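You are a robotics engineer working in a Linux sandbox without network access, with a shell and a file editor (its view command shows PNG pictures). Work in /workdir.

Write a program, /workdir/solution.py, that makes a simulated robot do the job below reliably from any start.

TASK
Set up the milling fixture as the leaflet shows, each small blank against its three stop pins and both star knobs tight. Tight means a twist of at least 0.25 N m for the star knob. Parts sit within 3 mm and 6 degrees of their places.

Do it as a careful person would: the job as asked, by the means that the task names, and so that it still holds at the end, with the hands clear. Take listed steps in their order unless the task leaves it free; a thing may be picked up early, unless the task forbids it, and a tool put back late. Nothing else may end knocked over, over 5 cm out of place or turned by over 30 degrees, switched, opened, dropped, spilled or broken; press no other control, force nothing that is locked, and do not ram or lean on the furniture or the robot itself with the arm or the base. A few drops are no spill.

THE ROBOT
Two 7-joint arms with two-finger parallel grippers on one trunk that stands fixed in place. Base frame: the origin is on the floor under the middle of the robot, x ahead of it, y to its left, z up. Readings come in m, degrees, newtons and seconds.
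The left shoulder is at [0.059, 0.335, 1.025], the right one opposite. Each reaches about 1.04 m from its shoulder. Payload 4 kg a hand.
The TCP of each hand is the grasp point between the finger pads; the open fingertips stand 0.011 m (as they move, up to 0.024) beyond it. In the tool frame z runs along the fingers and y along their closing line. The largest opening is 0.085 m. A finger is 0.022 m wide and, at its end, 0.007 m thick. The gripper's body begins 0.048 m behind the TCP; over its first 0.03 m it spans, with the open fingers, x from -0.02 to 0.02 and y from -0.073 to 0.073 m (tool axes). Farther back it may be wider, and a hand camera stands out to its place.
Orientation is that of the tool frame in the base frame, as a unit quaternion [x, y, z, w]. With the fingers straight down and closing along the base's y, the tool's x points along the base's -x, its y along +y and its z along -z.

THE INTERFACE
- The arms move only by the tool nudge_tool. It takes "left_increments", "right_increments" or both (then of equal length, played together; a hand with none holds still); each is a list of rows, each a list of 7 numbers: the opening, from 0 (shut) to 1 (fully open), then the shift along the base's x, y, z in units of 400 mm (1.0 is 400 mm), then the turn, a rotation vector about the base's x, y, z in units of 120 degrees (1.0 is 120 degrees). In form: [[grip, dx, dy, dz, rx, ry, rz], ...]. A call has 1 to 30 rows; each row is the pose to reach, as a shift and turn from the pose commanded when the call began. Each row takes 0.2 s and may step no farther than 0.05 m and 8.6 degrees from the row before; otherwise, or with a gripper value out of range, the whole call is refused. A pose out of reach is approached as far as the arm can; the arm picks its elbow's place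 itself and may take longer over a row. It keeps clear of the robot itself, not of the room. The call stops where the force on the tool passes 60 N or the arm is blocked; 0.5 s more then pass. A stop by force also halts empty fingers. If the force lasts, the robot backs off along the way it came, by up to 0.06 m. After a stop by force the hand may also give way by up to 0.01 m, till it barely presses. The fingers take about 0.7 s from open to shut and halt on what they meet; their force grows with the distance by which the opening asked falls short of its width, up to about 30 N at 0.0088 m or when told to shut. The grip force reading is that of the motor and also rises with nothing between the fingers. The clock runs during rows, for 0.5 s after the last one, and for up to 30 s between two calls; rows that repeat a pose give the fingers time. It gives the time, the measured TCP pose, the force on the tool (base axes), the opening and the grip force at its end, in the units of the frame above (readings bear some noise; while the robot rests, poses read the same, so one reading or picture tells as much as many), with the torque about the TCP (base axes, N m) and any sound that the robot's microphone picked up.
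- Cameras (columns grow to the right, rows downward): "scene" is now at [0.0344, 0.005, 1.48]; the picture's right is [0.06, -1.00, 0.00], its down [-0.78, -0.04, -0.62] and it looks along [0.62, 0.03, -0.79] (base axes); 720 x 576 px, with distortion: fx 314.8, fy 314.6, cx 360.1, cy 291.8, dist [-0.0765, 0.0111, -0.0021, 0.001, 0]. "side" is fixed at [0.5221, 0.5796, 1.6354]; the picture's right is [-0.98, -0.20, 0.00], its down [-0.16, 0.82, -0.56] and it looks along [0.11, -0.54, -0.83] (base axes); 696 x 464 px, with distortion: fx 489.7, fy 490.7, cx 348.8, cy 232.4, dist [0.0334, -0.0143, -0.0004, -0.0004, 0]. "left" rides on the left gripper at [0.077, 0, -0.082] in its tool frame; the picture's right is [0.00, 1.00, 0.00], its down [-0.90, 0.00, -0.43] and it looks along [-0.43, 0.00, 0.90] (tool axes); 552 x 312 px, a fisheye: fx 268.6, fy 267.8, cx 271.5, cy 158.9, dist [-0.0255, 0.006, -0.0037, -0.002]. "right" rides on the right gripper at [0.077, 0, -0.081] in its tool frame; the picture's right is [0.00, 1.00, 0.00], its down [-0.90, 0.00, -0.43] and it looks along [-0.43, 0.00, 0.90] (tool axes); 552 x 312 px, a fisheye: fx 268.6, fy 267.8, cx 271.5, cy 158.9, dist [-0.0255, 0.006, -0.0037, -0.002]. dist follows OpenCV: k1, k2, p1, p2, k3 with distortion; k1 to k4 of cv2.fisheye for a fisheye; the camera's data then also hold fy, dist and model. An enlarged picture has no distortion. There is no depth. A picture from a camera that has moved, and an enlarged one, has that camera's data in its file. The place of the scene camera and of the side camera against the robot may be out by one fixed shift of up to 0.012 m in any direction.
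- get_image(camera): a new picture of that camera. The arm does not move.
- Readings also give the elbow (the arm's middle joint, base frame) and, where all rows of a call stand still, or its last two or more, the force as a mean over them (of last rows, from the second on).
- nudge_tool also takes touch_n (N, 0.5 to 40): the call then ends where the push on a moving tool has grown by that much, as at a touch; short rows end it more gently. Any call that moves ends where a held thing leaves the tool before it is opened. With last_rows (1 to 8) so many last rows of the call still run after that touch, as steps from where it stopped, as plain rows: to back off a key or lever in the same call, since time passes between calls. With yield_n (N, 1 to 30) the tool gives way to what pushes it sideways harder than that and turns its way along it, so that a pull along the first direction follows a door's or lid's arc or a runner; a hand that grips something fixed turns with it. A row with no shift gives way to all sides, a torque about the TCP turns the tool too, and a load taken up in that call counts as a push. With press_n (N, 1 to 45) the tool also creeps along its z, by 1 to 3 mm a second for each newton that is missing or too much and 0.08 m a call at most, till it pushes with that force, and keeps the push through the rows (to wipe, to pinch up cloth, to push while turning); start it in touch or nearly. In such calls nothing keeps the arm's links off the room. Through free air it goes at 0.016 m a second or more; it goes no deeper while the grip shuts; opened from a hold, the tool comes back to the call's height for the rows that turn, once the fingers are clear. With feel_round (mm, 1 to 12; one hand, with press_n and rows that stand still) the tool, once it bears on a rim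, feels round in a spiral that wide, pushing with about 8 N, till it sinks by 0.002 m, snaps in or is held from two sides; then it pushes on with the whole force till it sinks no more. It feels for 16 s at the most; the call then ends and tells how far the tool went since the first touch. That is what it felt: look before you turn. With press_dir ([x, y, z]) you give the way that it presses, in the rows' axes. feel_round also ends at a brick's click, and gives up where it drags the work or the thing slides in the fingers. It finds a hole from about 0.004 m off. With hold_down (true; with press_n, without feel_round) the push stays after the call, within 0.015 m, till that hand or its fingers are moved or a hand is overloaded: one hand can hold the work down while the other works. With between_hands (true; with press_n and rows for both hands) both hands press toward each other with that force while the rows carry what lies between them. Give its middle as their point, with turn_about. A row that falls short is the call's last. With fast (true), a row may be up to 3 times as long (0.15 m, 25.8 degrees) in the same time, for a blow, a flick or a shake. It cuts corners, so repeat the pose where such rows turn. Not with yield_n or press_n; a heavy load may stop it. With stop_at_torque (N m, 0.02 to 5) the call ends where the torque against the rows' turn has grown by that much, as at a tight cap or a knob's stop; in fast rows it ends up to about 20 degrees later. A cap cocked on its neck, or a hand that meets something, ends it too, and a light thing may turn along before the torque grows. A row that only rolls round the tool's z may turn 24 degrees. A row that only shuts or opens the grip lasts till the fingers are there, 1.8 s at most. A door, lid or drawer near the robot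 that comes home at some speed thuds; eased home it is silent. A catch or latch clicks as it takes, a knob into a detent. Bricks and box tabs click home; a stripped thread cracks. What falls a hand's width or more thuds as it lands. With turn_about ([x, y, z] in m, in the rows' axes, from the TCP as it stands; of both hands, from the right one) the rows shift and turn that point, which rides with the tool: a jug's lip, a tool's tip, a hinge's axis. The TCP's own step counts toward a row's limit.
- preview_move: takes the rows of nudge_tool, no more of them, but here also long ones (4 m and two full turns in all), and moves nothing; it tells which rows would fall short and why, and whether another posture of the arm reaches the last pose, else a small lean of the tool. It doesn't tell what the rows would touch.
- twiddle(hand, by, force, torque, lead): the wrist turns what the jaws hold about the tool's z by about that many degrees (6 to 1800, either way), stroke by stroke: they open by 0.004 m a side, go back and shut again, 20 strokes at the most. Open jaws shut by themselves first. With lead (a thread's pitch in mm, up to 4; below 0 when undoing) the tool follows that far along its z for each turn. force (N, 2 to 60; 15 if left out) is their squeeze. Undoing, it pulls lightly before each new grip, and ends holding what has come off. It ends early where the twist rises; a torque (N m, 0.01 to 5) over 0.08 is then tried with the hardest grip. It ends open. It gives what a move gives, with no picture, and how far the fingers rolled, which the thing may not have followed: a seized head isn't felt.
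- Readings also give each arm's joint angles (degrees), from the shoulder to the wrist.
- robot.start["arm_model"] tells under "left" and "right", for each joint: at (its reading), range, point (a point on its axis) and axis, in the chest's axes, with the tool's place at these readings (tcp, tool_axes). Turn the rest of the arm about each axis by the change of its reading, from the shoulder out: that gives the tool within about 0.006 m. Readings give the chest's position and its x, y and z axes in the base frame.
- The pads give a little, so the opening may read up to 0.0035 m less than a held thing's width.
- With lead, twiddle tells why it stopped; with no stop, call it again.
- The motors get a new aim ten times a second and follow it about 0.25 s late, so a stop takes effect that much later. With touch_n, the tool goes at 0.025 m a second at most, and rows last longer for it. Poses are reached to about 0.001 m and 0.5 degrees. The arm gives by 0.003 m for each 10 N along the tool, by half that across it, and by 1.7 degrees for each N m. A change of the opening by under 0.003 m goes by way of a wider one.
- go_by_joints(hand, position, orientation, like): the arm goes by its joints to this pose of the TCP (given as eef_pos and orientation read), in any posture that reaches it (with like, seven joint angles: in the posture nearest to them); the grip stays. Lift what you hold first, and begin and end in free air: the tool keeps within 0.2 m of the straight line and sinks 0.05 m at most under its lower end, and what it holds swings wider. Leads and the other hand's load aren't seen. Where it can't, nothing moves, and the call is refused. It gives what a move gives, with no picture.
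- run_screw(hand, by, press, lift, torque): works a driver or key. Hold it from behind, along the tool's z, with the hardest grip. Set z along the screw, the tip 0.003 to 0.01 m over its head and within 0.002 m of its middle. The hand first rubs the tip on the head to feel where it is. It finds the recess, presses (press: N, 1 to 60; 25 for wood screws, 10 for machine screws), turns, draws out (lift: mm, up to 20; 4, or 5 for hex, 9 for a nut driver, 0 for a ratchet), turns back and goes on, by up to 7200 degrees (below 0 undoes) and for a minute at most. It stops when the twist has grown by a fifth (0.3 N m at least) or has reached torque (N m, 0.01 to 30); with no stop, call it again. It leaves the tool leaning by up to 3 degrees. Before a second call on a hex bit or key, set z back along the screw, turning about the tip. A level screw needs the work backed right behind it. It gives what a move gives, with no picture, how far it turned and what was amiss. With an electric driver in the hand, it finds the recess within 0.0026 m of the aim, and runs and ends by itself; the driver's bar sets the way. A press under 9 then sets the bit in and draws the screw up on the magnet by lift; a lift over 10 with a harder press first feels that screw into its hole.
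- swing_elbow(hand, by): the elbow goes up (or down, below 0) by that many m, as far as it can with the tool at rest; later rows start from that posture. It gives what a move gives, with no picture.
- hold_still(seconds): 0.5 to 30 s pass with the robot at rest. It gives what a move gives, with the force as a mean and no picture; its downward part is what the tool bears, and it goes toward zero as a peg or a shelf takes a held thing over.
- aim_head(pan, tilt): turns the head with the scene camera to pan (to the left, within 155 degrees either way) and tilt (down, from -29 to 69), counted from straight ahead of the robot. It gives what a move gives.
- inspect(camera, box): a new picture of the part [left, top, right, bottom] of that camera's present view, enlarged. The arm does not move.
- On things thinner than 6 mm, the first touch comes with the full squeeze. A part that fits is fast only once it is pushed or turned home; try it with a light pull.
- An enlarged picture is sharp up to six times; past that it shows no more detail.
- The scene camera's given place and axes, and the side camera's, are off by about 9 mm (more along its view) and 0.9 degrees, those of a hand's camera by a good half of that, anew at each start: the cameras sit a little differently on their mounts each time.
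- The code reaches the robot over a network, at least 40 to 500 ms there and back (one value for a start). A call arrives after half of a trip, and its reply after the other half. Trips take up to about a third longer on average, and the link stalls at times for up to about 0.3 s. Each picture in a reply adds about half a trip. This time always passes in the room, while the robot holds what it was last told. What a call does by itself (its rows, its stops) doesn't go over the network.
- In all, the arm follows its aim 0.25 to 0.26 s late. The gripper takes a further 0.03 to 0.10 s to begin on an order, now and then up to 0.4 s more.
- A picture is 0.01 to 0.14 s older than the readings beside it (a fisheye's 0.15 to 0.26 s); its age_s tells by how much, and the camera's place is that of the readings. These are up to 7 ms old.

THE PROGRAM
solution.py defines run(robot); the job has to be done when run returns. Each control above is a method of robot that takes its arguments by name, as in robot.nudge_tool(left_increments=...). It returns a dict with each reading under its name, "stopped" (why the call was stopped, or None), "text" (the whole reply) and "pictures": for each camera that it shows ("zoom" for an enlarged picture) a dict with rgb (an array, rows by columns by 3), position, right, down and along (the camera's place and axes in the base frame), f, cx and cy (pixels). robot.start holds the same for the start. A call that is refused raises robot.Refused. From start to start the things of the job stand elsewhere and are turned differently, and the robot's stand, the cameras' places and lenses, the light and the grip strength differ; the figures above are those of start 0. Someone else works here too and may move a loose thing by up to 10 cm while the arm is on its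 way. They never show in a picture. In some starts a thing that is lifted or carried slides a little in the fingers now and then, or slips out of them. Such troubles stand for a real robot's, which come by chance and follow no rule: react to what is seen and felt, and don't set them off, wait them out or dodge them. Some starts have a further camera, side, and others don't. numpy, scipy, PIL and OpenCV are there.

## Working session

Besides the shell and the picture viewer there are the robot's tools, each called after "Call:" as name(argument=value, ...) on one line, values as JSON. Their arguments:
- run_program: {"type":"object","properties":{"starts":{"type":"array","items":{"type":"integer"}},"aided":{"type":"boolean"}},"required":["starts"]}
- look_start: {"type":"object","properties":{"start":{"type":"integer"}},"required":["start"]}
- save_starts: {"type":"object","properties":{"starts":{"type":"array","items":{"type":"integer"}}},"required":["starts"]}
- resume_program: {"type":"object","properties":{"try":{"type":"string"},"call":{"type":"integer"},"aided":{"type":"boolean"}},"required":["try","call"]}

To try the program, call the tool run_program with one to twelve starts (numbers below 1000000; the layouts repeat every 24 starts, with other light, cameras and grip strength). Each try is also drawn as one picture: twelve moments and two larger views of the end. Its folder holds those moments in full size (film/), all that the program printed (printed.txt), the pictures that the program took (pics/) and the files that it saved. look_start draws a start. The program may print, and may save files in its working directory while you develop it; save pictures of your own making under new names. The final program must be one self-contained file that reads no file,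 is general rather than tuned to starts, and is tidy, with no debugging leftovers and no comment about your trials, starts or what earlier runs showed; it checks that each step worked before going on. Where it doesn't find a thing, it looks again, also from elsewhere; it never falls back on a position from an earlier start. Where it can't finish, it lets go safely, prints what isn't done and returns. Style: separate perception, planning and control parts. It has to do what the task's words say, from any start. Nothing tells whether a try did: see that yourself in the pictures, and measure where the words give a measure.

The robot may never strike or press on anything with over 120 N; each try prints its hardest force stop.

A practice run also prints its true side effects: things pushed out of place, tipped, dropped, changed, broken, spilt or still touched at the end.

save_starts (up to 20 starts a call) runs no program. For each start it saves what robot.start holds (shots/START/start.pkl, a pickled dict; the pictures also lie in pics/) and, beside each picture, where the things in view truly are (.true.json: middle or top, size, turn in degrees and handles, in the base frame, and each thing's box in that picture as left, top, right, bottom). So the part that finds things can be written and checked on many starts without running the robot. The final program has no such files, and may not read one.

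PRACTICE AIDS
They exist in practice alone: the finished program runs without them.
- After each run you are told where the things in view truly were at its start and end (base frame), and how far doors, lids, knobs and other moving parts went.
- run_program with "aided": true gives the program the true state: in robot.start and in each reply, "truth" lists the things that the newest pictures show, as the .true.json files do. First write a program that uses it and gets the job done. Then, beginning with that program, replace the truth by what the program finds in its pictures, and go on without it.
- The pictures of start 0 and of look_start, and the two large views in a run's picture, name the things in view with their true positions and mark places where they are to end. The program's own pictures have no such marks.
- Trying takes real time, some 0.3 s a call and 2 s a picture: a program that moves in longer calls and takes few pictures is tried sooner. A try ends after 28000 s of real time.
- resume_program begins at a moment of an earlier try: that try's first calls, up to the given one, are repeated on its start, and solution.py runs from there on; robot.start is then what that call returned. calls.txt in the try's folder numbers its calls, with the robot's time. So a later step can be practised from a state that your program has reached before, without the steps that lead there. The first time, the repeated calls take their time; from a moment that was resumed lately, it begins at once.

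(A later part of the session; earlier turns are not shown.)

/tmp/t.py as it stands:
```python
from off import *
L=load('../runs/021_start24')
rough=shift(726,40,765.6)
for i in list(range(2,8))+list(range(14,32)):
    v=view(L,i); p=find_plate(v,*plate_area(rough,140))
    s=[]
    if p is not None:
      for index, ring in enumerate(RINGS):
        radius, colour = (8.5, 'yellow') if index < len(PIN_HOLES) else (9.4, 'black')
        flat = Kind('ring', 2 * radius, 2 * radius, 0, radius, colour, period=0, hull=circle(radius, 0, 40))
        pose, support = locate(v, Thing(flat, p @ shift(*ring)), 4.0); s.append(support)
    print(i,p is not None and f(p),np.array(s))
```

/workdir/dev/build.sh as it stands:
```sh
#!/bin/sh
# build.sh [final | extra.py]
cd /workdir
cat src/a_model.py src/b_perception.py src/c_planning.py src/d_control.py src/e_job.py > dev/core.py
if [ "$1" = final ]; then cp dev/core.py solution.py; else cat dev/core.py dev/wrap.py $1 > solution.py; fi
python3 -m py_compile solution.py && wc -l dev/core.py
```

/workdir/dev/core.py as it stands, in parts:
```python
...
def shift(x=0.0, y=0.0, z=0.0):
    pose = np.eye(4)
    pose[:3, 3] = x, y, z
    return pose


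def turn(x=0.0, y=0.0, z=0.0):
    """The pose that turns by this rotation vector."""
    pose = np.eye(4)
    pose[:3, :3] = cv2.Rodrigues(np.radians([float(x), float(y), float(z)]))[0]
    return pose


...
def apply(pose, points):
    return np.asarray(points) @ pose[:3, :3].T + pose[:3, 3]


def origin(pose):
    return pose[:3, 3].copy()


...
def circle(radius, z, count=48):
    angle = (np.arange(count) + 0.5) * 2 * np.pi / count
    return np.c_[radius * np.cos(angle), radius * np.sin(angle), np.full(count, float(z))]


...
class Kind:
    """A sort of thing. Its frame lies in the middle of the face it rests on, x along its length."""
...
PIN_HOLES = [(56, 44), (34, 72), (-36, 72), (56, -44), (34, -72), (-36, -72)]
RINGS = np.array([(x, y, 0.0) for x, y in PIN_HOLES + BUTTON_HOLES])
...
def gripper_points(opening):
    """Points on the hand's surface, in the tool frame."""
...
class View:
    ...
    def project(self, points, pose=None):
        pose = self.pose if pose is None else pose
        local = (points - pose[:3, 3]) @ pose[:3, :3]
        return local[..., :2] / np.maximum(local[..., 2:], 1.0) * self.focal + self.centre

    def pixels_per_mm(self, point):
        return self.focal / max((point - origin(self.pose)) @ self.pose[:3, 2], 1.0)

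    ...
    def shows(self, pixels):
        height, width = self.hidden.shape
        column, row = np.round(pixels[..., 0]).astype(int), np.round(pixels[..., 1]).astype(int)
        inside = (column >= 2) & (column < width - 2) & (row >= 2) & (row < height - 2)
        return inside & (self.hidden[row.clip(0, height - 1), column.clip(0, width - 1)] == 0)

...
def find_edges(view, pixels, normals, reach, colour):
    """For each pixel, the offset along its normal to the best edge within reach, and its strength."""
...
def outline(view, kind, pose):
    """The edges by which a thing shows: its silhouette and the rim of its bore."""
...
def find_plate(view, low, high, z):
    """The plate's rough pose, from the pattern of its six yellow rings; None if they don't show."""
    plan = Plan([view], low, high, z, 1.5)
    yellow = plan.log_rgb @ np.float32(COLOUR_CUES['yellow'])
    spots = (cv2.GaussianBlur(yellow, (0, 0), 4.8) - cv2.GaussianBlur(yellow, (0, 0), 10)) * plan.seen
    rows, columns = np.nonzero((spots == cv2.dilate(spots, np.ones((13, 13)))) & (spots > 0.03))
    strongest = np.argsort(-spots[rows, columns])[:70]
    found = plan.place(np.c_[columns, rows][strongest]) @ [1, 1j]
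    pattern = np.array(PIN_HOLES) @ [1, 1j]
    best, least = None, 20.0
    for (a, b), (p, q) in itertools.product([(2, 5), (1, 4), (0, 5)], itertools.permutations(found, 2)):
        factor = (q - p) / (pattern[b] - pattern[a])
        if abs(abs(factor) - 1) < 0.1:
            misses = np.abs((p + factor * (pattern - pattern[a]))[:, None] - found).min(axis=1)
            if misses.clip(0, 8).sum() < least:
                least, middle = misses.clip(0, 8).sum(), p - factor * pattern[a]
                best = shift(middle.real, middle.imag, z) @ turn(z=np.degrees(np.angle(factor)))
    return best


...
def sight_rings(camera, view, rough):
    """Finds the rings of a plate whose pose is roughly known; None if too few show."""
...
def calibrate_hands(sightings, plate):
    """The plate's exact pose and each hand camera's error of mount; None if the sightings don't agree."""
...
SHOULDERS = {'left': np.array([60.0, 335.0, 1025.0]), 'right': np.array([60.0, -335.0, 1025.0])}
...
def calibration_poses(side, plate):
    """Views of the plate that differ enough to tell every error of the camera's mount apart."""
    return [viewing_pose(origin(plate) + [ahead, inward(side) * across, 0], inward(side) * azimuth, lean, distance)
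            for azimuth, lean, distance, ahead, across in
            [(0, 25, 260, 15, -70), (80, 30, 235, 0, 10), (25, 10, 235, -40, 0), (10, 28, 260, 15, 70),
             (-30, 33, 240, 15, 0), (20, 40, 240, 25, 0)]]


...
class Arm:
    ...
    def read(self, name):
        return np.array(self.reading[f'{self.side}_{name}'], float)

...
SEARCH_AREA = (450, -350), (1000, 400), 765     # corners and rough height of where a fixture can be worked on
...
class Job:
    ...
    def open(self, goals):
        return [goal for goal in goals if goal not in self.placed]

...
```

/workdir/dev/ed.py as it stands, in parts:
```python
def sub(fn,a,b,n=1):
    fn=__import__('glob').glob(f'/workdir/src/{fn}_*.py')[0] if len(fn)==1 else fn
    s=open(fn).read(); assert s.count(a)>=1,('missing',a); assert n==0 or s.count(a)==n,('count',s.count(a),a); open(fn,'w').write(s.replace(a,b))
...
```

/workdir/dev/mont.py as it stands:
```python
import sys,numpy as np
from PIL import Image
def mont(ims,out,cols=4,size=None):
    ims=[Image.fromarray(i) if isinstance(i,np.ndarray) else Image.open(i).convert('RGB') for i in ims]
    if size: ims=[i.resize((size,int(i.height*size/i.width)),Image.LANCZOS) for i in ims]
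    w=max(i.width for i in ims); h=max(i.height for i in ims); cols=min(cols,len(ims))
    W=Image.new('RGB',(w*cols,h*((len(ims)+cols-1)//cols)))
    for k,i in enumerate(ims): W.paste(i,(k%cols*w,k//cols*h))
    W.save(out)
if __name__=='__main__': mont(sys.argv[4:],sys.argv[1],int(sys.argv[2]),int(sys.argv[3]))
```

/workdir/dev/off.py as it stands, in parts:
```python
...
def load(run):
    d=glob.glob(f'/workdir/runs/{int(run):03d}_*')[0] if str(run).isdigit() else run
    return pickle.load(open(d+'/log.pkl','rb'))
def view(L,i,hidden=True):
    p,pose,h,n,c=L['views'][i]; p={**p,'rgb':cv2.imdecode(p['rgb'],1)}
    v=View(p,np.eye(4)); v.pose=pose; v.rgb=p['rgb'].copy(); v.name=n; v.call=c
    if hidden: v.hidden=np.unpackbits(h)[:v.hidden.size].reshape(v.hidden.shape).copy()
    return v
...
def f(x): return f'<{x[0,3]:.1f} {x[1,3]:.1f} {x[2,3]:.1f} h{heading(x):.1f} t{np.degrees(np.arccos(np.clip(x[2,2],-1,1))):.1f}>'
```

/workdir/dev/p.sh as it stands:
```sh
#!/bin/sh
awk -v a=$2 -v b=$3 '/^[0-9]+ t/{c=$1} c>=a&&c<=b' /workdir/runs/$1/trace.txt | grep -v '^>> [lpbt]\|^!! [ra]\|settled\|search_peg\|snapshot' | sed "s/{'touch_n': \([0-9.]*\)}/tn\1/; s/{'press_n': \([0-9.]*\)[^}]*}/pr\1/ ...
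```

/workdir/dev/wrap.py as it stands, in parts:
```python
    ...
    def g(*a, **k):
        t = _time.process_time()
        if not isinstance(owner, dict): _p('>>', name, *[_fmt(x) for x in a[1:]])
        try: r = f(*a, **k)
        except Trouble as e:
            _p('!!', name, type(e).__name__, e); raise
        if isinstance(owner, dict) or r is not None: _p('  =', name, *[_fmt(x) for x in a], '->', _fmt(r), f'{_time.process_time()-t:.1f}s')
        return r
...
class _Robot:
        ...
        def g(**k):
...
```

```bash
cd /workdir/dev; echo $PYTHONPATH; python3 - < /tmp/t.py
```

```text
2 <724.8 42.1 765.6 h-0.6 t0.0> [0.6  0.58 0.53 0.61 0.58 0.57 0.69 0.75 0.84 0.94 0.72 0.68]
3 <724.4 39.5 765.6 h0.0 t0.0> [0.51 0.46 0.56 0.58 0.6  0.51 0.64 0.78 0.57 0.65 0.57 0.58]
4 <723.2 39.1 765.6 h-0.6 t0.0> [0.56 0.56 0.62 0.49 0.51 0.5  0.71 0.81 0.58 0.78 0.72 0.65]
5 <726.7 36.9 765.6 h-0.6 t0.0> [0.65 0.58 0.   0.57 0.6  0.53 0.72 0.83 0.62 0.94 0.78 0.  ]
6 <726.3 39.1 765.6 h-0.6 t0.0> [0.6  0.6  0.51 0.53 0.49 0.53 0.69 0.67 0.64 0.75 0.68 0.64]
7 <726.7 39.9 765.6 h-0.6 t0.0> [0.64 0.49 0.53 0.67 0.64 0.5  0.74 0.71 0.57 0.75 0.64 0.64]
14 <724.4 38.7 765.6 h-0.5 t0.0> [0.51 0.49 0.47 0.47 0.46 0.47 0.53 0.54 0.49 0.53 0.5  0.74]
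15 <722.9 39.9 765.6 h-0.6 t0.0> [0.44 0.42 0.42 0.42 0.43 0.46 0.47 0.47 0.5  0.44 0.44 0.43]
16 <720.3 40.2 765.6 h0.0 t0.0> [0.42 0.43 0.46 0.42 0.44 0.51 0.49 0.53 0.5  0.49 0.46 0.47]
17 <723.3 46.2 765.6 h0.0 t0.0> [0.46 0.44 0.47 0.47 0.46 0.   0.51 0.77 0.3  0.51 0.5  0.47]
18 <724.8 43.2 765.6 h0.0 t0.0> [0.44 0.43 0.44 0.46 0.43 0.39 0.5  0.5  0.43 0.47 0.44 0.5 ]
19 <724.0 42.1 765.6 h-0.6 t0.0> [0.54 0.51 0.52 0.46 0.47 0.44 0.47 0.47 0.49 0.5  0.5  0.46]
20 <724.8 38.8 765.6 h0.0 t0.0> [0.46 0.5  0.62 0.47 0.47 0.46 0.53 0.57 0.5  0.54 0.54 0.77]
21 <722.9 40.2 765.6 h-0.5 t0.0> [0.42 0.44 0.44 0.49 0.49 0.46 0.56 0.54 0.53 0.5  0.46 0.44]
22 <719.9 41.0 765.6 h0.0 t0.0> [0.5  0.47 0.46 0.43 0.49 0.51 0.53 0.53 0.46 0.5  0.49 0.46]
23 <722.9 45.5 765.6 h0.0 t0.0> [0.46 0.46 0.42 0.49 0.49 0.   0.53 0.63 0.49 0.54 0.51 0.49]
24 <725.1 43.2 765.6 h0.0 t0.0> [0.44 0.39 0.46 0.46 0.44 0.4  0.49 0.49 0.5  0.5  0.51 0.53]
25 <724.5 42.4 765.6 h-0.9 t0.0> [0.53 0.5  0.42 0.5  0.43 0.49 0.5  0.44 0.49 0.5  0.49 0.47]
26 <724.4 39.5 765.6 h0.0 t0.0> [0.46 0.5  0.73 0.46 0.46 0.47 0.56 0.56 0.49 0.58 0.56 0.6 ]
27 <722.9 40.2 765.6 h-0.5 t0.0> [0.43 0.46 0.46 0.51 0.51 0.47 0.57 0.57 0.54 0.58 0.46 0.56]
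28 <719.9 41.0 765.6 h0.0 t0.0> [0.51 0.49 0.51 0.47 0.5  0.49 0.54 0.58 0.49 0.51 0.5  0.53]
29 <722.9 45.5 765.6 h0.0 t0.0> [0.49 0.43 0.43 0.47 0.49 0.   0.53 0.56 0.5  0.56 0.53 0.5 ]
30 <725.2 42.9 765.6 h-0.6 t0.0> [0.46 0.49 0.51 0.49 0.47 0.5  0.53 0.51 0.51 0.57 0.58 0.54]
31 <724.4 42.9 765.6 h-0.6 t0.0> [0.54 0.54 0.5  0.51 0.43 0.49 0.53 0.6  0.51 0.57 0.53 0.56]
```

```bash
cd /workdir/dev; python3 - <<'E'
from off import *
for r in ['021_start25','021_start26','021_start29','021_start30','021_start33','019_start5','019_start7','020_start3']:
    L=load('../runs/'+r); R={'yellow':[],'black':[]}
    for i in range(2,14):
        v=view(L,i); v.pose=v.reported@L['mounts'][v.name]
        for index, ring in enumerate(RINGS):
            radius, colour = (8.5, 'yellow') if index < len(PIN_HOLES) else (9.4, 'black')
            flat = Kind('ring', 2 * radius, 2 * radius, 0, radius, colour, period=0, hull=circle(radius, 0, 40))
            pose=L['plate']@shift(*ring); pts,n=outline(v,flat,pose); px=v.project(apply(pose,pts))
            if v.shows(px).all():
                o,s=find_edges(v,px,n,3,colour); R[colour].append(radius+np.mean(o)/v.pixels_per_mm(origin(pose)))
    print(r,{k:np.percentile(x,[10,50,90]) for k,x in R.items()}, v.pixels_per_mm(origin(pose)))
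E
```

```text
021_start25 {'yellow': array([8.29, 8.35, 8.4 ]), 'black': array([9.3 , 9.39, 9.5 ])} 2.109829358455697
021_start26 {'yellow': array([8.32, 8.34, 8.36]), 'black': array([9.36, 9.39, 9.42])} 2.1702927401273793
021_start29 {'yellow': array([8.33, 8.35, 8.37]), 'black': array([9.37, 9.42, 9.47])} 2.175010362405418
021_start30 {'yellow': array([8.3 , 8.37, 8.4 ]), 'black': array([9.32, 9.4 , 9.54])} 2.13063043048827
021_start33 {'yellow': array([8.29, 8.37, 8.4 ]), 'black': array([9.28, 9.4 , 9.55])} 2.2516420297308524
019_start5 {'yellow': array([8.3 , 8.34, 8.37]), 'black': array([9.33, 9.4 , 9.47])} 2.1656100745436784
019_start7 {'yellow': array([8.37, 8.38, 8.39]), 'black': array([9.46, 9.5 , 9.53])} 2.2405673108850386
020_start3 {'yellow': array([8.34, 8.36, 8.38]), 'black': array([9.43, 9.47, 9.51])} 2.2607011577700566
```

```bash
cd /workdir/dev; cat ed.py; cp -r ../src /tmp/src_021; python3 - <<'E'
from ed import *
sub('b','''        if abs(abs(factor) - 1) < 0.1:
            misses = np.abs((p + factor * (pattern - pattern[a]))[:, None] - found).min(axis=1)
            if misses.clip(0, 8).sum() < least:
                least, middle = misses.clip(0, 8).sum(), p - factor * pattern[a]
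                best = shift(middle.real, middle.imag, z) @ turn(z=np.degrees(np.angle(factor)))
    return best
''','''        if abs(abs(factor) - 1) < 0.15:
            gaps = np.abs((p + factor * (pattern - pattern[a]))[:, None] - found)
            misses = gaps.min(axis=1).clip(0, 8)
            if misses.sum() < least:
                best, least = (pattern[misses < 8], found[gaps.argmin(axis=1)][misses < 8]), misses.sum()
    if best is None:
        return None
    factor, middle = np.polyfit(*best, 1)
    # A pattern that looks too large lies nearer to the camera than was assumed.
    camera = origin(view.pose)
    place = camera + ([middle.real, middle.imag, z] - camera) / abs(factor)
    return shift(*place) @ turn(z=np.angle(factor, deg=True))
''')
sub('b',"(8.5, 'yellow')","(8.35, 'yellow')")
E
./build.sh; python3 - <<'E'
from off import *
import glob
for d in sorted(glob.glob('../runs/015*')+glob.glob('../runs/019*')+glob.glob('../runs/02[01]*')):
    try: L=load(d)
    except Exception as e: print(d,e); continue
    v=view(L,0); v.pose=v.reported; p=find_plate(v,*SEARCH_AREA)
    v=view(L,1); v.pose=v.reported; s=sight_rings('scene',v,p); n=[]; S=[]
    for name in ('left','right'):
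        ids=[i for i,x in enumerate(L['views']) if x[3]==name][:6]
        for i in ids:
            v=view(L,i); v.pose=v.reported; t=sight_rings(name,v,p); n.append(t and len(t.rings)); S+=[t] if t else []
    r=calibrate_hands(S,p)
    print(d[8:],f(p),s and len(s.rings),n,r and f(r[0]),r and [round(m[2,3]) for m in r[1].values()])
E
```

```text
def sub(fn,a,b,n=1):
    fn=__import__('glob').glob(f'/workdir/src/{fn}_*.py')[0] if len(fn)==1 else fn
    s=open(fn).read(); assert s.count(a)>=1,('missing',a); assert n==0 or s.count(a)==n,('count',s.count(a),a); open(fn,'w').write(s.replace(a,b))
def between(fn,a,b,new):
    fn=__import__('glob').glob(f'/workdir/src/{fn}_*.py')[0] if len(fn)==1 else fn
    s=open(fn).read(); i=s.index(a); j=s.index(b,i+1) if b else len(s); open(fn,'w').write(s[:i]+new+s[j:])
1792 dev/core.py
015_start0 <725.0 47.4 792.9 h0.3 t0.0> 10 [10, 12, 12, 10, 11, 10, 11, 12, 12, 10, 12, 11] <725.2 39.3 764.6 h0.1 t0.0> [0, 10]
015_start10 <724.7 45.3 771.0 h-0.5 t0.0> 11 [11, 12, 12, 9, 12, 11, 11, 12, 12, 9, 12, 11] <725.6 39.3 764.7 h-0.1 t0.0> [-5, 1]
015_start11 <721.0 25.8 772.9 h0.6 t0.0> 10 [10, 12, 12, 10, 12, 12, 10, 12, 12, 9, 12, 12] <724.8 40.3 765.3 h-0.0 t0.0> [-6, -7]
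015_start27 <731.4 49.1 763.8 h-0.1 t0.0> 11 [11, 12, 12, 9, 12, 11, 11, 12, 12, 9, 12, 12] <724.8 39.6 765.0 h0.1 t0.0> [-2, -5]
015_start28 <742.2 23.8 748.7 h-0.3 t0.0> 10 [10, 12, 12, 10, 12, 12, 11, 12, 12, 10, 12, 11] <724.5 40.1 765.3 h-0.1 t0.0> [1, 12]
015_start3 <732.8 38.7 773.1 h0.4 t0.0> 10 [10, 12, 12, 9, 12, 11, 11, 12, 12, 10, 12, 11] <724.5 40.2 765.3 h0.0 t0.0> [-5, 5]
015_start4 <726.0 45.0 760.9 h-0.7 t0.0> 11 [11, 12, 12, 9, 12, 12, 10, 12, 12, 10, 12, 12] <724.6 39.8 765.6 h0.0 t0.0> [-1, -1]
015_start7 <746.4 38.4 771.2 h-0.1 t0.0> 9 [9, 12, 12, 8, 11, 11, 11, 12, 12, 10, 12, 11] <724.7 40.3 765.2 h0.0 t0.0> [5, 2]
019_start11 <721.0 25.8 772.9 h0.6 t0.0> 12 [10, 12, 12, 10, 12, 12, 10, 12, 12, 9, 12, 12] <724.8 40.2 765.0 h0.0 t0.0> [-5, -6]
019_start2 <727.2 36.6 752.9 h-0.0 t0.0> 12 [12, 12, 12, 10, 12, 12, 11, 12, 12, 10, 12, 11] <724.6 40.3 764.9 h0.0 t0.0> [-5, 5]
019_start5 <738.5 38.8 763.2 h0.0 t0.0> 12 [10, 12, 12, 9, 12, 11, 11, 12, 12, 9, 12, 12] <724.3 39.6 765.2 h0.2 t0.0> [4, -6]
019_start6 <710.9 60.0 788.8 h0.5 t0.0> 12 [11, 12, 12, 10, 11, 11, 11, 12, 12, 10, 12, 12] <724.5 39.9 765.5 h0.0 t0.0> [4, -8]
019_start7 <746.4 38.4 771.2 h-0.1 t0.0> 12 [9, 12, 12, 8, 11, 11, 11, 12, 12, 10, 12, 11] <724.8 40.4 765.2 h0.0 t0.0> [6, 2]
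019_start9 <729.3 51.0 764.9 h0.7 t0.0> 12 [11, 12, 12, 9, 12, 11, 11, 12, 12, 9, 12, 11] <724.7 39.4 765.2 h0.0 t0.0> [1, -1]
020_start0 <725.0 47.4 792.9 h0.3 t0.0> 12 [10, 12, 12, 10, 11, 10, 11, 12, 12, 10, 12, 11] <725.1 39.2 764.3 h0.0 t0.0> [0, 10]
020_start1 <715.2 24.1 774.7 h0.3 t0.0> 12 [10, 12, 12, 10, 12, 12, 11, 12, 12, 10, 12, 12] <725.8 40.1 764.9 h-0.1 t0.0> [-6, 7]
020_start3 <732.8 38.7 773.1 h0.4 t0.0> 12 [10, 12, 12, 9, 12, 11, 11, 12, 12, 10, 12, 11] <724.5 40.4 765.3 h0.1 t0.0> [-5, 5]
020_start4 <724.1 44.8 762.6 h-0.5 t0.0> 12 [11, 12, 12, 10, 12, 12, 11, 12, 12, 10, 12, 12] <724.6 39.9 765.7 h0.0 t0.0> [-1, -1]
020_start8 <721.7 25.7 763.8 h-0.5 t0.0> 12 [11, 12, 12, 10, 12, 12, 11, 12, 12, 10, 12, 12] <725.9 40.5 765.0 h0.0 t0.0> [4, 4]
021_start24 <722.3 34.3 769.7 h1.1 t0.0> 12 [11, 12, 12, 10, 12, 12, 11, 12, 12, 9, 12, 12] <725.5 40.4 765.0 h-0.0 t0.0> [-10, -14]
021_start25 <724.8 33.9 769.8 h1.1 t0.0> 12 [10, 12, 12, 10, 12, 11, 11, 12, 12, 10, 12, 12] <725.2 39.7 765.1 h-0.1 t0.0> [10, -12]
021_start26 <730.8 38.2 756.5 h-0.0 t0.0> 12 [11, 12, 12, 10, 12, 12, 11, 12, 12, 9, 12, 11] <725.0 40.5 765.0 h-0.1 t0.0> [-6, -5]
021_start29 <730.2 28.2 785.1 h0.5 t0.0> 12 [9, 12, 12, 9, 12, 11, 11, 12, 12, 9, 12, 12] <725.2 40.3 765.1 h0.0 t0.0> [0, -5]
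021_start30 <713.0 39.0 772.0 h-0.5 t0.0> 12 [11, 12, 12, 10, 12, 12, 11, 12, 12, 9, 12, 12] <725.5 40.0 764.5 h-0.0 t0.0> [2, -9]
021_start33 <717.4 50.9 772.0 h-0.5 t0.0> 12 [11, 12, 12, 10, 12, 12, 11, 12, 12, 9, 12, 12] <724.9 39.3 765.0 h0.1 t0.0> [4, 2]
```

```bash
cd /workdir/dev; python3 - <<'E'
from off import *
p=shift(725,40,765)
for side in SHOULDERS:
    P=calibration_poses(side,p)
    print([round(apply(t,gripper_points(85))[:,2].min()-765) for t in P])
E
python3 ev.py 021_start30 021_start33 021_start25 021_start29 | cut -c1-150 | head -90
```

```text
[138, 110, 119, 136, 112, 104]
[138, 110, 119, 136, 112, 104]
===== 021_start30
98 feel <682.3 82.0 792.2 h-15.1 t29.6> F [-1.6  0.7  5.1] T [0.03, -0.01, 0.01] w15.7/37  STOP it sank and bears again, or is held from two sides ['t
128 feel <754.4 113.7 800.3 h-15.2 t22.9> F [-1.6  0.5  4.6] T [-0.01, 0.04, 0.01] w12.0/37  STOP it sank and bears again, or is held from two sides [
187 DROP
188 Trouble a small blank slipped out of the fingers
205 Trouble the small blank is not where it should be
381 DROP
382 Trouble a bridge clamp slipped out of the fingers
417 DROP
418 Trouble a thick washer slipped out of the fingers
420 = find_flat view111  thick washer<564.9 48.7 751.6 h0.0 t0.0> 15.7s
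581 DROP
582 Trouble a star knob slipped out of the fingers
587 Trouble the star knob is not where it should be
609 v130 [2]
609    rescu l gh-0.0 gt53.6 w36 <800 340 759 h0 t0> c2.48
===== 021_start33
56 feel <718.5 -17.0 792.4 h30.0 t22.6> F [-1.7 -0.7  4.9] T [0.02, 0.01, -0.02] w15.6/44  STOP it sank and bears again, or is held from two sides ['t
93 feel <718.6 95.7 791.9 h-30.1 t22.8> F [-1.3  1.9  5. ] T [0.03, 0.01, 0.04] w15.8/44  STOP it sank and bears again, or is held from two sides ['th
106 feel <684.5 81.2 792.4 h-14.9 t22.5> F [-1.9  0.7  5.2] T [0.0, -0.01, 0.01] w16.0/44  STOP it sank and bears again, or is held from two sides ['t
208 DROP
209 Trouble a small blank slipped out of the fingers
285 DROP
286 Trouble a bridge clamp slipped out of the fingers
311 DROP
312 Trouble a thick washer slipped out of the fingers
314 = find_flat view64 t thick washer<630.1 21.6 743.9 h0.0 t0.0> 16.5s
331 = find_flat view69 t thick washer<630.3 21.4 743.9 h0.0 t0.0> 16.8s
331 Trouble no thick washer lies where it can be taken
331 = find_flat view73 t thick washer<630.2 21.4 743.9 h0.0 t0.0> 17.0s
331 Trouble no thick washer lies where it can be taken
331 = find_flat view77 t thick washer<630.2 21.4 743.9 h0.0 t0.0> 17.2s
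331 Trouble no thick washer lies where it can be taken
331 = find_flat view81 t thick washer<630.3 21.4 743.9 h0.0 t0.0> 16.8s
331 Trouble no thick washer lies where it can be taken
331 = find_flat view85 t thick washer<630.3 21.4 743.9 h0.0 t0.0> 16.2s
331 Trouble no thick washer lies where it can be taken
331 = find_flat view89 t thick washer<630.3 21.4 743.9 h0.0 t0.0> 15.6s
331 Trouble no thick washer lies where it can be taken
331 = find_flat view93 t thick washer<630.3 21.4 743.9 h0.0 t0.0> 15.8s
331 Trouble no thick washer lies where it can be taken
331 = find_flat view97 t thick washer<630.3 21.4 743.9 h0.0 t0.0> 12.8s
331 Trouble no thick washer lies where it can be taken
331 = find_flat view101  thick washer<630.2 21.4 743.9 h0.0 t0.0> 13.1s
331 Trouble no thick washer lies where it can be taken
331 = find_flat view105  thick washer<630.3 21.4 743.9 h0.0 t0.0> 12.7s
331 Trouble no thick washer lies where it can be taken
331 = find_flat view109  thick washer<630.2 21.4 743.9 h0.0 t0.0> 10.4s
331 Trouble no thick washer lies where it can be taken
331 = find_flat view113  thick washer<630.2 21.4 743.9 h0.0 t0.0> 10.2s
331 Trouble no thick washer lies where it can be taken
===== 021_start25
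66 feel <718.3 -14.2 794.6 h15.4 t23.0> F [-1.1  1.2  6.2] T [0.03, -0.02, 0.04] w16.0/31  STOP it sank and bears again, or is held from two sides ['t
116 feel <682.6 81.3 793.1 h-14.9 t30.6> F [-1.3  2.   6.6] T [0.02, 0.02, 0.0] w16.0/31  STOP it sank and bears again, or is held from two sides ['th
134 feel <777.4 79.8 801.8 h44.9 t29.8> F [-2.1 -0.6  3.8] T [0.03, 0.02, 0.02] w11.8/31  STOP it sank and bears again, or is held from two sides ['th
144 Trouble a stop pin slipped out of the fingers
155 v36 [2]
155    rescu r gh-180.0 gt85.0 w12 <595 -361 746 h15 t90> c2.60
179 v43 [2]
179    rescu r gh-0.0 gt60.0 w12 <689 -32 767 h30 t0> c4.92
250 DROP
251 Trouble a small blank slipped out of the fingers
320 DROP
321 Trouble a bridge clamp slipped out of the fingers
345 DROP
346 Trouble a thick washer slipped out of the fingers
348 = find_flat view83 t None 16.0s
380 = find_flat view96 t None 17.4s
412 Trouble the thick washer is not where it should be
420 = find_flat view117  None 17.0s
453 Trouble the thick washer is not where it should be
461 = find_flat view138  None 15.5s
494 Trouble the thick washer is not where it should be
502 = find_flat view159  None 12.3s
535 Trouble the thick washer is not where it should be
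543 = find_flat view180  None 11.3s
576 Trouble the thick washer is not where it should be
584 = find_flat view201  None 10.5s
617 Trouble the thick washer is not where it should be
===== 021_start29
40 Trouble a rest button slipped out of the fingers
51 v20 [2]
62 Trouble a rest button slipped out of the fingers
217 Trouble a stop pin slipped out of the fingers
228 v56 [2]
228    rescu r gh-180.0 gt85.0 w12 <570 -334 746 h0 t90> c1.53
250 v63 [2]
250    rescu r gh-0.0 gt60.0 w12 <689 -175 758 h13 t0> c4.54
284 DROP
285 Trouble a small blank slipped out of the fingers
```

```bash
cd /workdir/dev; ./p.sh 021_start33 44 59 330; for d in ../runs/015* ../runs/019* ../runs/021*; do echo -n "${d:8}:$(grep -c feel_round $d/trace.txt) "; done; cat pegstat.py
```

```text
44 r n8 g0 d[ 0. 0. -14.4] tn5.0 <750.6 -3.0 793.7 h30.3 t21.9> F [-1.6 1.9 -0. ] T [0.08, 0.07, 0.02] w15.4/43 
 truth B [0.755, 0.0, 0.766] yaw -119.0 tilt 0 
 = lower 764.63 (5.00, 7.00) -> 0.68 0.0s
45 r n3 g22 d[0. 0. 0.] <751.6 -3.9 793.5 h29.9 t21.9> F [-0.4 0.7 0.3] T [-0.01, -0.02, 0.0] w22.3/0 
46 r n5 g22 d[ 0. 0. 26.5] <751.6 -2.9 819.5 h29.9 t21.9> F [-0.2 -0. 0.1] T [0.0, 0.04, -0.03] w22.3/0 
>> fit Transfer('right', B<607.2 227.5 758.2 h94.2 t0.0>, <-3.2 1.8 28.1 h-30.0 t22.0>, 16, <723.0 -14.8 764.9 h60.1 t0.0>, 1.15, 16) B<723.0 -14.8 764.9 h0.1 t0.0>
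>> grip Transfer('right', B<607.2 227.5 758.2 h94.2 t0.0>, <-3.2 1.8 28.1 h-30.0 t22.0>, 16, <723.0 -14.8 764.9 h60.1 t0.0>, 1.15, 16) [52]
47 r n14 g32 d[-145.9 227.2 -7.3] <605.9 223.0 812.5 h64.0 t22.1> F [ 0.2 -0.1 -0.3] T [-0.02, 0.0, 0.01] w32.5/0 q [32, 66, -30, 47, 24, 49, 10] 
 = locate view17 B<607.2 227.5 758.2 h94.2 t0.0> 7.00 -> (<606.9 226.5 758.2 h94.2 t0.0>, 1.00) 0.0s
49 r n7 g32 d[ -0.3 -0.8 -26.5] tn5.0 <604.8 223.0 786.5 h64.0 t22.1> F [ 0.5 -0.1 -0.7] T [0.0, -0.01, 0.03] w32.5/0 
50 r n3 g0 d[0. 0. 0.] <604.8 222.9 786.5 h64.0 t22.1> F [-0.1 -0. -0.2] T [0.0, 0.01, 0.0] w15.6/44 
51 r n5 g0 d[ 0. 0. 19.5] <604.7 223.7 805.5 h64.0 t22.1> F [ 1. -0.4 0. ] T [0.01, 0.0, -0.05] w15.6/43 
 truth B [0.607, 0.228, 0.777] yaw -86.0 tilt 0 
52 r n15 g0 d[ 114.4 -240. 10.9] <719.3 -17.6 818.0 h30.1 t22.0> F [ 0.2 0.2 -0.8] T [-0.02, -0.01, -0.02] w15.6/44 q [14, 57, -21, 65, 24, 39, -9] 
 truth B [0.724, -0.015, 0.79] yaw -120.0 tilt 0 
53 r n4 g0 d[ 0. 0.1 -9.2] tn4.0 <719.1 -16.5 807.6 h30.1 t22.0> F [ 0.8 0.4 -0.8] T [-0.03, 0.01, 0.0] w15.6/44 
 truth B [0.723, -0.014, 0.78] yaw -120.0 tilt 0 
>> insert 764.63
54 r n8 g0 d[ 0. 0. -14.7] tn5.0 <719.2 -16.4 801.1 h30.1 t22.0> F [-0.3 -0.2 -0.7] T [0.02, 0.01, 0.01] w15.6/44 STOP touch 
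 truth B [0.723, -0.014, 0.773] yaw -120.0 tilt 0 
55 r n6 g0 d[ 0. 0. -8.2] tn7.0 <719.3 -16.3 801.3 h30.0 t22.0> F [-1.1 0. -0.4] T [0.01, 0.02, 0.02] w15.6/43 STOP touch 
 = lower 764.63 (5.00, 7.00) -> 8.39 0.0s
56 r n2 g0 d[0. 0. 0.] pr9.0 <718.5 -17.0 792.4 h30.0 t22.6> F [-1.7 -0.7 4.9] T [0.02, 0.01, -0.02] w15.6/44 STOP it sank and bears again, or is held from two sides ['the right tool went since the first touch: [-0.001, -0.0007, -0.0091]']
 truth B [0.723, -0.014, 0.765] yaw -120.0 tilt 0 
57 r n3 g0 d[0. 0. 0.5] tn10.0 <718.7 -16.9 793.6 h30.0 t22.6> F [-0.1 0. -0.4] T [0.0, 0.0, -0.02] w15.6/44 
 = lower 764.63 (10.00, 12.00) -> 0.73 0.0s
58 r n3 g23 d[0. 0. 0.] <718.8 -16.9 793.7 h30.0 t22.6> F [ 0.1 0.2 -0.2] T [0.02, 0.0, 0.02] w22.3/0 
59 r n5 g23 d[ 0. 0. 26.5] <718.3 -17.3 819.3 h30.0 t22.6> F [-0.2 0.3 0.4] T [0.03, 0.0, -0.03] w22.3/0 
>> fit Transfer('left', B<557.9 270.0 758.2 h94.2 t0.0>, <0.9 3.5 28.1 h-105.0 t22.0>, 16, <689.0 -0.8 764.9 h120.1 t0.0>, 1.67, 15) B<689.0 -0.8 764.9 h0.1 t0.0>

015_start0:0 015_start10:0 015_start11:0 015_start27:0 015_start28:0 015_start3:0 015_start4:0 015_start7:0 019_start11:1 019_start2:0 019_start5:1 019_start6:1 019_start7:0 019_start9:1 021_start24:0 021_start25:3 021_start26:1 021_start29:0 021_start30:2 021_start33:3 from off import *
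import glob
rows=[]
for d in sorted(glob.glob('../runs/01[158]*')+glob.glob('../runs/008*')):
    try: L=load(d)
    except Exception as e: continue
    if not L.get('plate') is not None or len(L['views'])<16: continue
    idx=[i for i in range(12,min(17,len(L['views'])-1)) if L['views'][i][3]=='scene' and L['views'][i+1][3]=='scene']
    if not idx or L['views'][0][3]!='scene' or L['views'][3][3]=='scene': continue
    i=idx[-1]
    vs=[view(L,i,False),view(L,i+1,False)]; S=Survey(vs,L['plate']); out={'b':[], 'p':[]}
    for rack in [t for t in S.things if t.kind is RACK]:
        for hole in holes_in([rack]):
            v=best_view(vs,origin(hole)); ground=np.median(v.colours_at(apply(hole,circle(16,0,16))),axis=0)
            for kind,cue,least in ((PIN,'yellow',0.35),(BUTTON,'black',0.55)):
                c=[np.median(contrast(v.colours_at(apply(hole,circle(3,z,12))),ground,cue)) for z in (3,kind.height-1,kind.height+0.72*kind.width,kind.height+kind.width)]
                if min(c[:2])>least: out['p' if kind is PIN else 'b'].append(c); break
    print(d[8:],*[f'{k}{len(x)} min foot/top {np.min(x,0)[:2]} max ratio {np.max(np.array(x)[:,2:]/np.array(x)[:,1:2],0)}' for k,x in out.items() if x])
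```

```bash
cd /workdir/dev; grep -n -A22 "def insert" /tmp/src_015/d_control.py; grep -n -A12 "def lower" /tmp/src_015/d_control.py; grep -h "feel_round" ../runs/019*/trace.txt ../runs/021*/trace.txt | sed 's/.*STOP//' | cut -c1-200; for d in ../runs/015* ; do echo -n "${d:8}:$(grep -c "touch_n': 7.0" $d/trace.txt) "; done; for d in ../runs/019* ../runs/021* ; do echo -n "${d:8}:$(grep -c "touch_n': 7.0" $d/trace.txt) "; done
```

```text
198:    def lower(self, height, touch=5.0):
199-        """Lowers the held part until it is at this height or bears on something. Returns how far it is short."""
200-        arm = self.arm
201-        arm.move(raised(arm.aim, height - (arm.pose @ self.held.pose)[2, 3]), step=2.5, rest=2, touch_n=touch)
202-        self.check_hold()
203-        return (arm.pose @ self.held.pose)[2, 3] - height
204-
205-    def release(self):
206-        arm = self.arm
207-        arm.move(opening=arm.width + 7, rest=3)
208-        self.held = None
209-
210-    def screw_down(self, place):
 it sank and bears again, or is held from two sides ['the right tool went since the first touch: [-0.0013, -0.0009, -0.0096]']
196 t367.7 l  n2 g0 d[0. 0. 0.] {'press_n': 9.0, 'press_dir': [0, 0, -1], 'feel_round': 5} <684.6 -1.6 792.2 h15.3 t23.0> F [-1.1 -0.1  7.3] T [0.06, -0.1, 0.0] w15.5/24   ['the left tool went since t
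 it sank and bears again, or is held from two sides ['the left tool went since the first touch: [-0.0037, 0.0016, -0.011]']
 it sank and bears again, or is held from two sides ['the left tool went since the first touch: [-0.0008, 0.0003, -0.0088]']
 it sank and bears again, or is held from two sides ['the left tool went since the first touch: [-0.0017, 0.0006, 0.0]']
 it sank and bears again, or is held from two sides ['the left tool went since the first touch: [-0.0014, 0.0004, 0.0001]']
 it sank and bears again, or is held from two sides ['the right tool went since the first touch: [-0.0009, -0.0004, -0.0087]']
128 t270.1 l  n2 g0 d[0. 0. 0.] {'press_n': 9.0, 'press_dir': [0, 0, -1], 'feel_round': 5} <753.4 114.5 799.5 h-30.1 t29.7> F [-1.1  0.1  7.2] T [0.01, -0.19, -0.01] w12.0/25   ['the left tool went si
 it sank and bears again, or is held from two sides ['the left tool went since the first touch: [-0.0011, 0.0004, -0.0091]']
 it sank and bears again, or is held from two sides ['the left tool went since the first touch: [-0.0012, 0.0008, -0.0092]']
 it sank and bears again, or is held from two sides ['the right tool went since the first touch: [-0.001, -0.0007, -0.0091]']
 it sank and bears again, or is held from two sides ['the left tool went since the first touch: [-0.001, 0.0009, -0.0094]']
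 it sank and bears again, or is held from two sides ['the left tool went since the first touch: [-0.0013, 0.0006, -0.0091]']
015_start0:0 015_start10:0 015_start11:0 015_start27:0 015_start28:0 015_start3:0 015_start4:0 015_start7:0 019_start11:1 019_start2:2 019_start5:5 019_start6:3 019_start7:3 019_start9:1 021_start24:0 021_start25:5 021_start26:4 021_start29:2 021_start30:3 021_start33:5 
```

```bash
cd /workdir/dev; cat > ins.py <<'E'
"""ins.py GLOB...: true offset of pegs at the entry, in the tool's heading frame, and the pushes needed"""
import re,glob,sys,numpy as np
np.set_printoptions(precision=2,suppress=True,linewidth=200)
H={'rest button':[(755,0),(755,80),(723,-14),(723,94),(689,0),(689,80)],'stop pin':[(781,-4),(781,84),(759,-32),(759,112),(689,-32),(689,112)]}
R=[]
for d in sorted(sum([glob.glob('../runs/'+a) for a in sys.argv[1:]],[])):
    Ls=open(d+'/trace.txt').read().split('\n')
    for i,l in enumerate(Ls):
        if not l.startswith('>> insert 76'): continue
        j=i-1
        while j>i-6 and not re.search(r'truth (rest button|stop pin)',Ls[j]): j-=1
        m=re.search(r'truth (rest button|stop pin) \[(.*?)\].*tilt (\S+)',Ls[j])
        if not m: continue
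        p=np.array(eval(m[2]))*1000; o=min((p[:2]-h for h in H[m[1]]),key=np.linalg.norm)
        if np.linalg.norm(o)>5: continue
        h=np.radians(float(re.search(r' h(\S+) ',Ls[i+1])[1])); k=i+1; n=0; F=None
        while k<len(Ls) and not re.match(r'\d+ t\S+ .  n3 g[1-9]',Ls[k]) and k<i+20:
            if re.match(r'\d+ t',Ls[k]):
                n+=1
                if F is None: F=np.array(re.search(r'F \[(.*?)\]',Ls[k])[1].split(),float)
            k+=1
        c,s=np.cos(h),np.sin(h); R.append((m[1]=='stop pin',n,c*o[0]+s*o[1],-s*o[0]+c*o[1],c*F[0]+s*F[1],-s*F[0]+c*F[1],float(m[3]),Ls[i+1].split()[2]=='l'))
R=np.array(R)
for pin in (0,1):
    for n in (1,2,3):
        S=R[(R[:,0]==pin)&((R[:,1]==n) if n<3 else (R[:,1]>2))]
        if len(S): print('pin' if pin else 'but',n,len(S),S[:,2:7].mean(0),S[:,2:6].std(0))
E
python3 ins.py '015*'; echo; python3 ins.py '019*' '021*'
```

```text
Traceback (most recent call last):
  File "/workdir/dev/ins.py", line 26, in <module>
    S=R[(R[:,0]==pin)&((R[:,1]==n) if n<3 else (R[:,1]>2))]
         ~^^^^^
IndexError: too many indices for array: array is 1-dimensional, but 2 were indexed
Traceback (most recent call last):
  File "/workdir/dev/ins.py", line 16, in <module>
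    h=np.radians(float(re.search(r' h(\S+) ',Ls[i+1])[1])); k=i+1; n=0; F=None
                       ~~~~~~~~~~~~~~~~~~~~~~~~~~~~~~^^^
TypeError: 'NoneType' object is not subscriptable
```

```bash
cd /workdir/dev; sed -i "s|    Ls=open(d+'/trace.txt').read().split('\\\\n')|    Ls=[l.replace('>> lower','>> insert') for l in open(d+'/trace.txt').read().split('\\\\n') if not l.startswith('>> insert')]|" ins.py; python3 ins.py '015*'; echo; python3 ins.py '019*' '021*'
```

```text
but 1 46 [ 0.39 -0.01 -0.6   0.22  0.61] [0.67 0.46 1.29 1.15]
but 2 15 [ 0.38 -0.36 -0.95  0.51  0.2 ] [0.65 0.41 1.8  0.97]
but 3 7 [ 0.58 -0.79 -0.63  0.52  0.29] [0.48 0.62 0.48 0.44]
pin 1 48 [ 0.44  0.01 -0.39  0.19  0.65] [0.78 0.77 1.   0.89]
pin 2 9 [ 0.46  0.27 -0.06 -0.1   0.22] [0.61 0.75 0.64 0.53]
pin 3 1 [-0.7   1.23 -0.68  0.18  0.  ] [0. 0. 0. 0.]

but 1 50 [ 0.1   0.08 -0.23  0.18  0.44] [0.6  0.6  0.98 0.81]
but 2 11 [ 0.2   0.03 -0.36 -0.45  0.27] [0.41 0.94 1.12 1.03]
but 3 10 [ 0.56 -0.4  -0.49  0.14  0.6 ] [0.65 0.46 0.41 0.57]
pin 1 38 [ 0.28 -0.15  0.15  0.11  0.76] [0.67 0.61 0.81 0.76]
pin 2 10 [ 0.64 -0.04  0.02 -0.49  0.7 ] [0.79 0.61 1.3  0.5 ]
pin 3 4 [ 1.14  0.44 -0.01 -0.15  2.  ] [0.83 0.26 0.42 0.89]
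```

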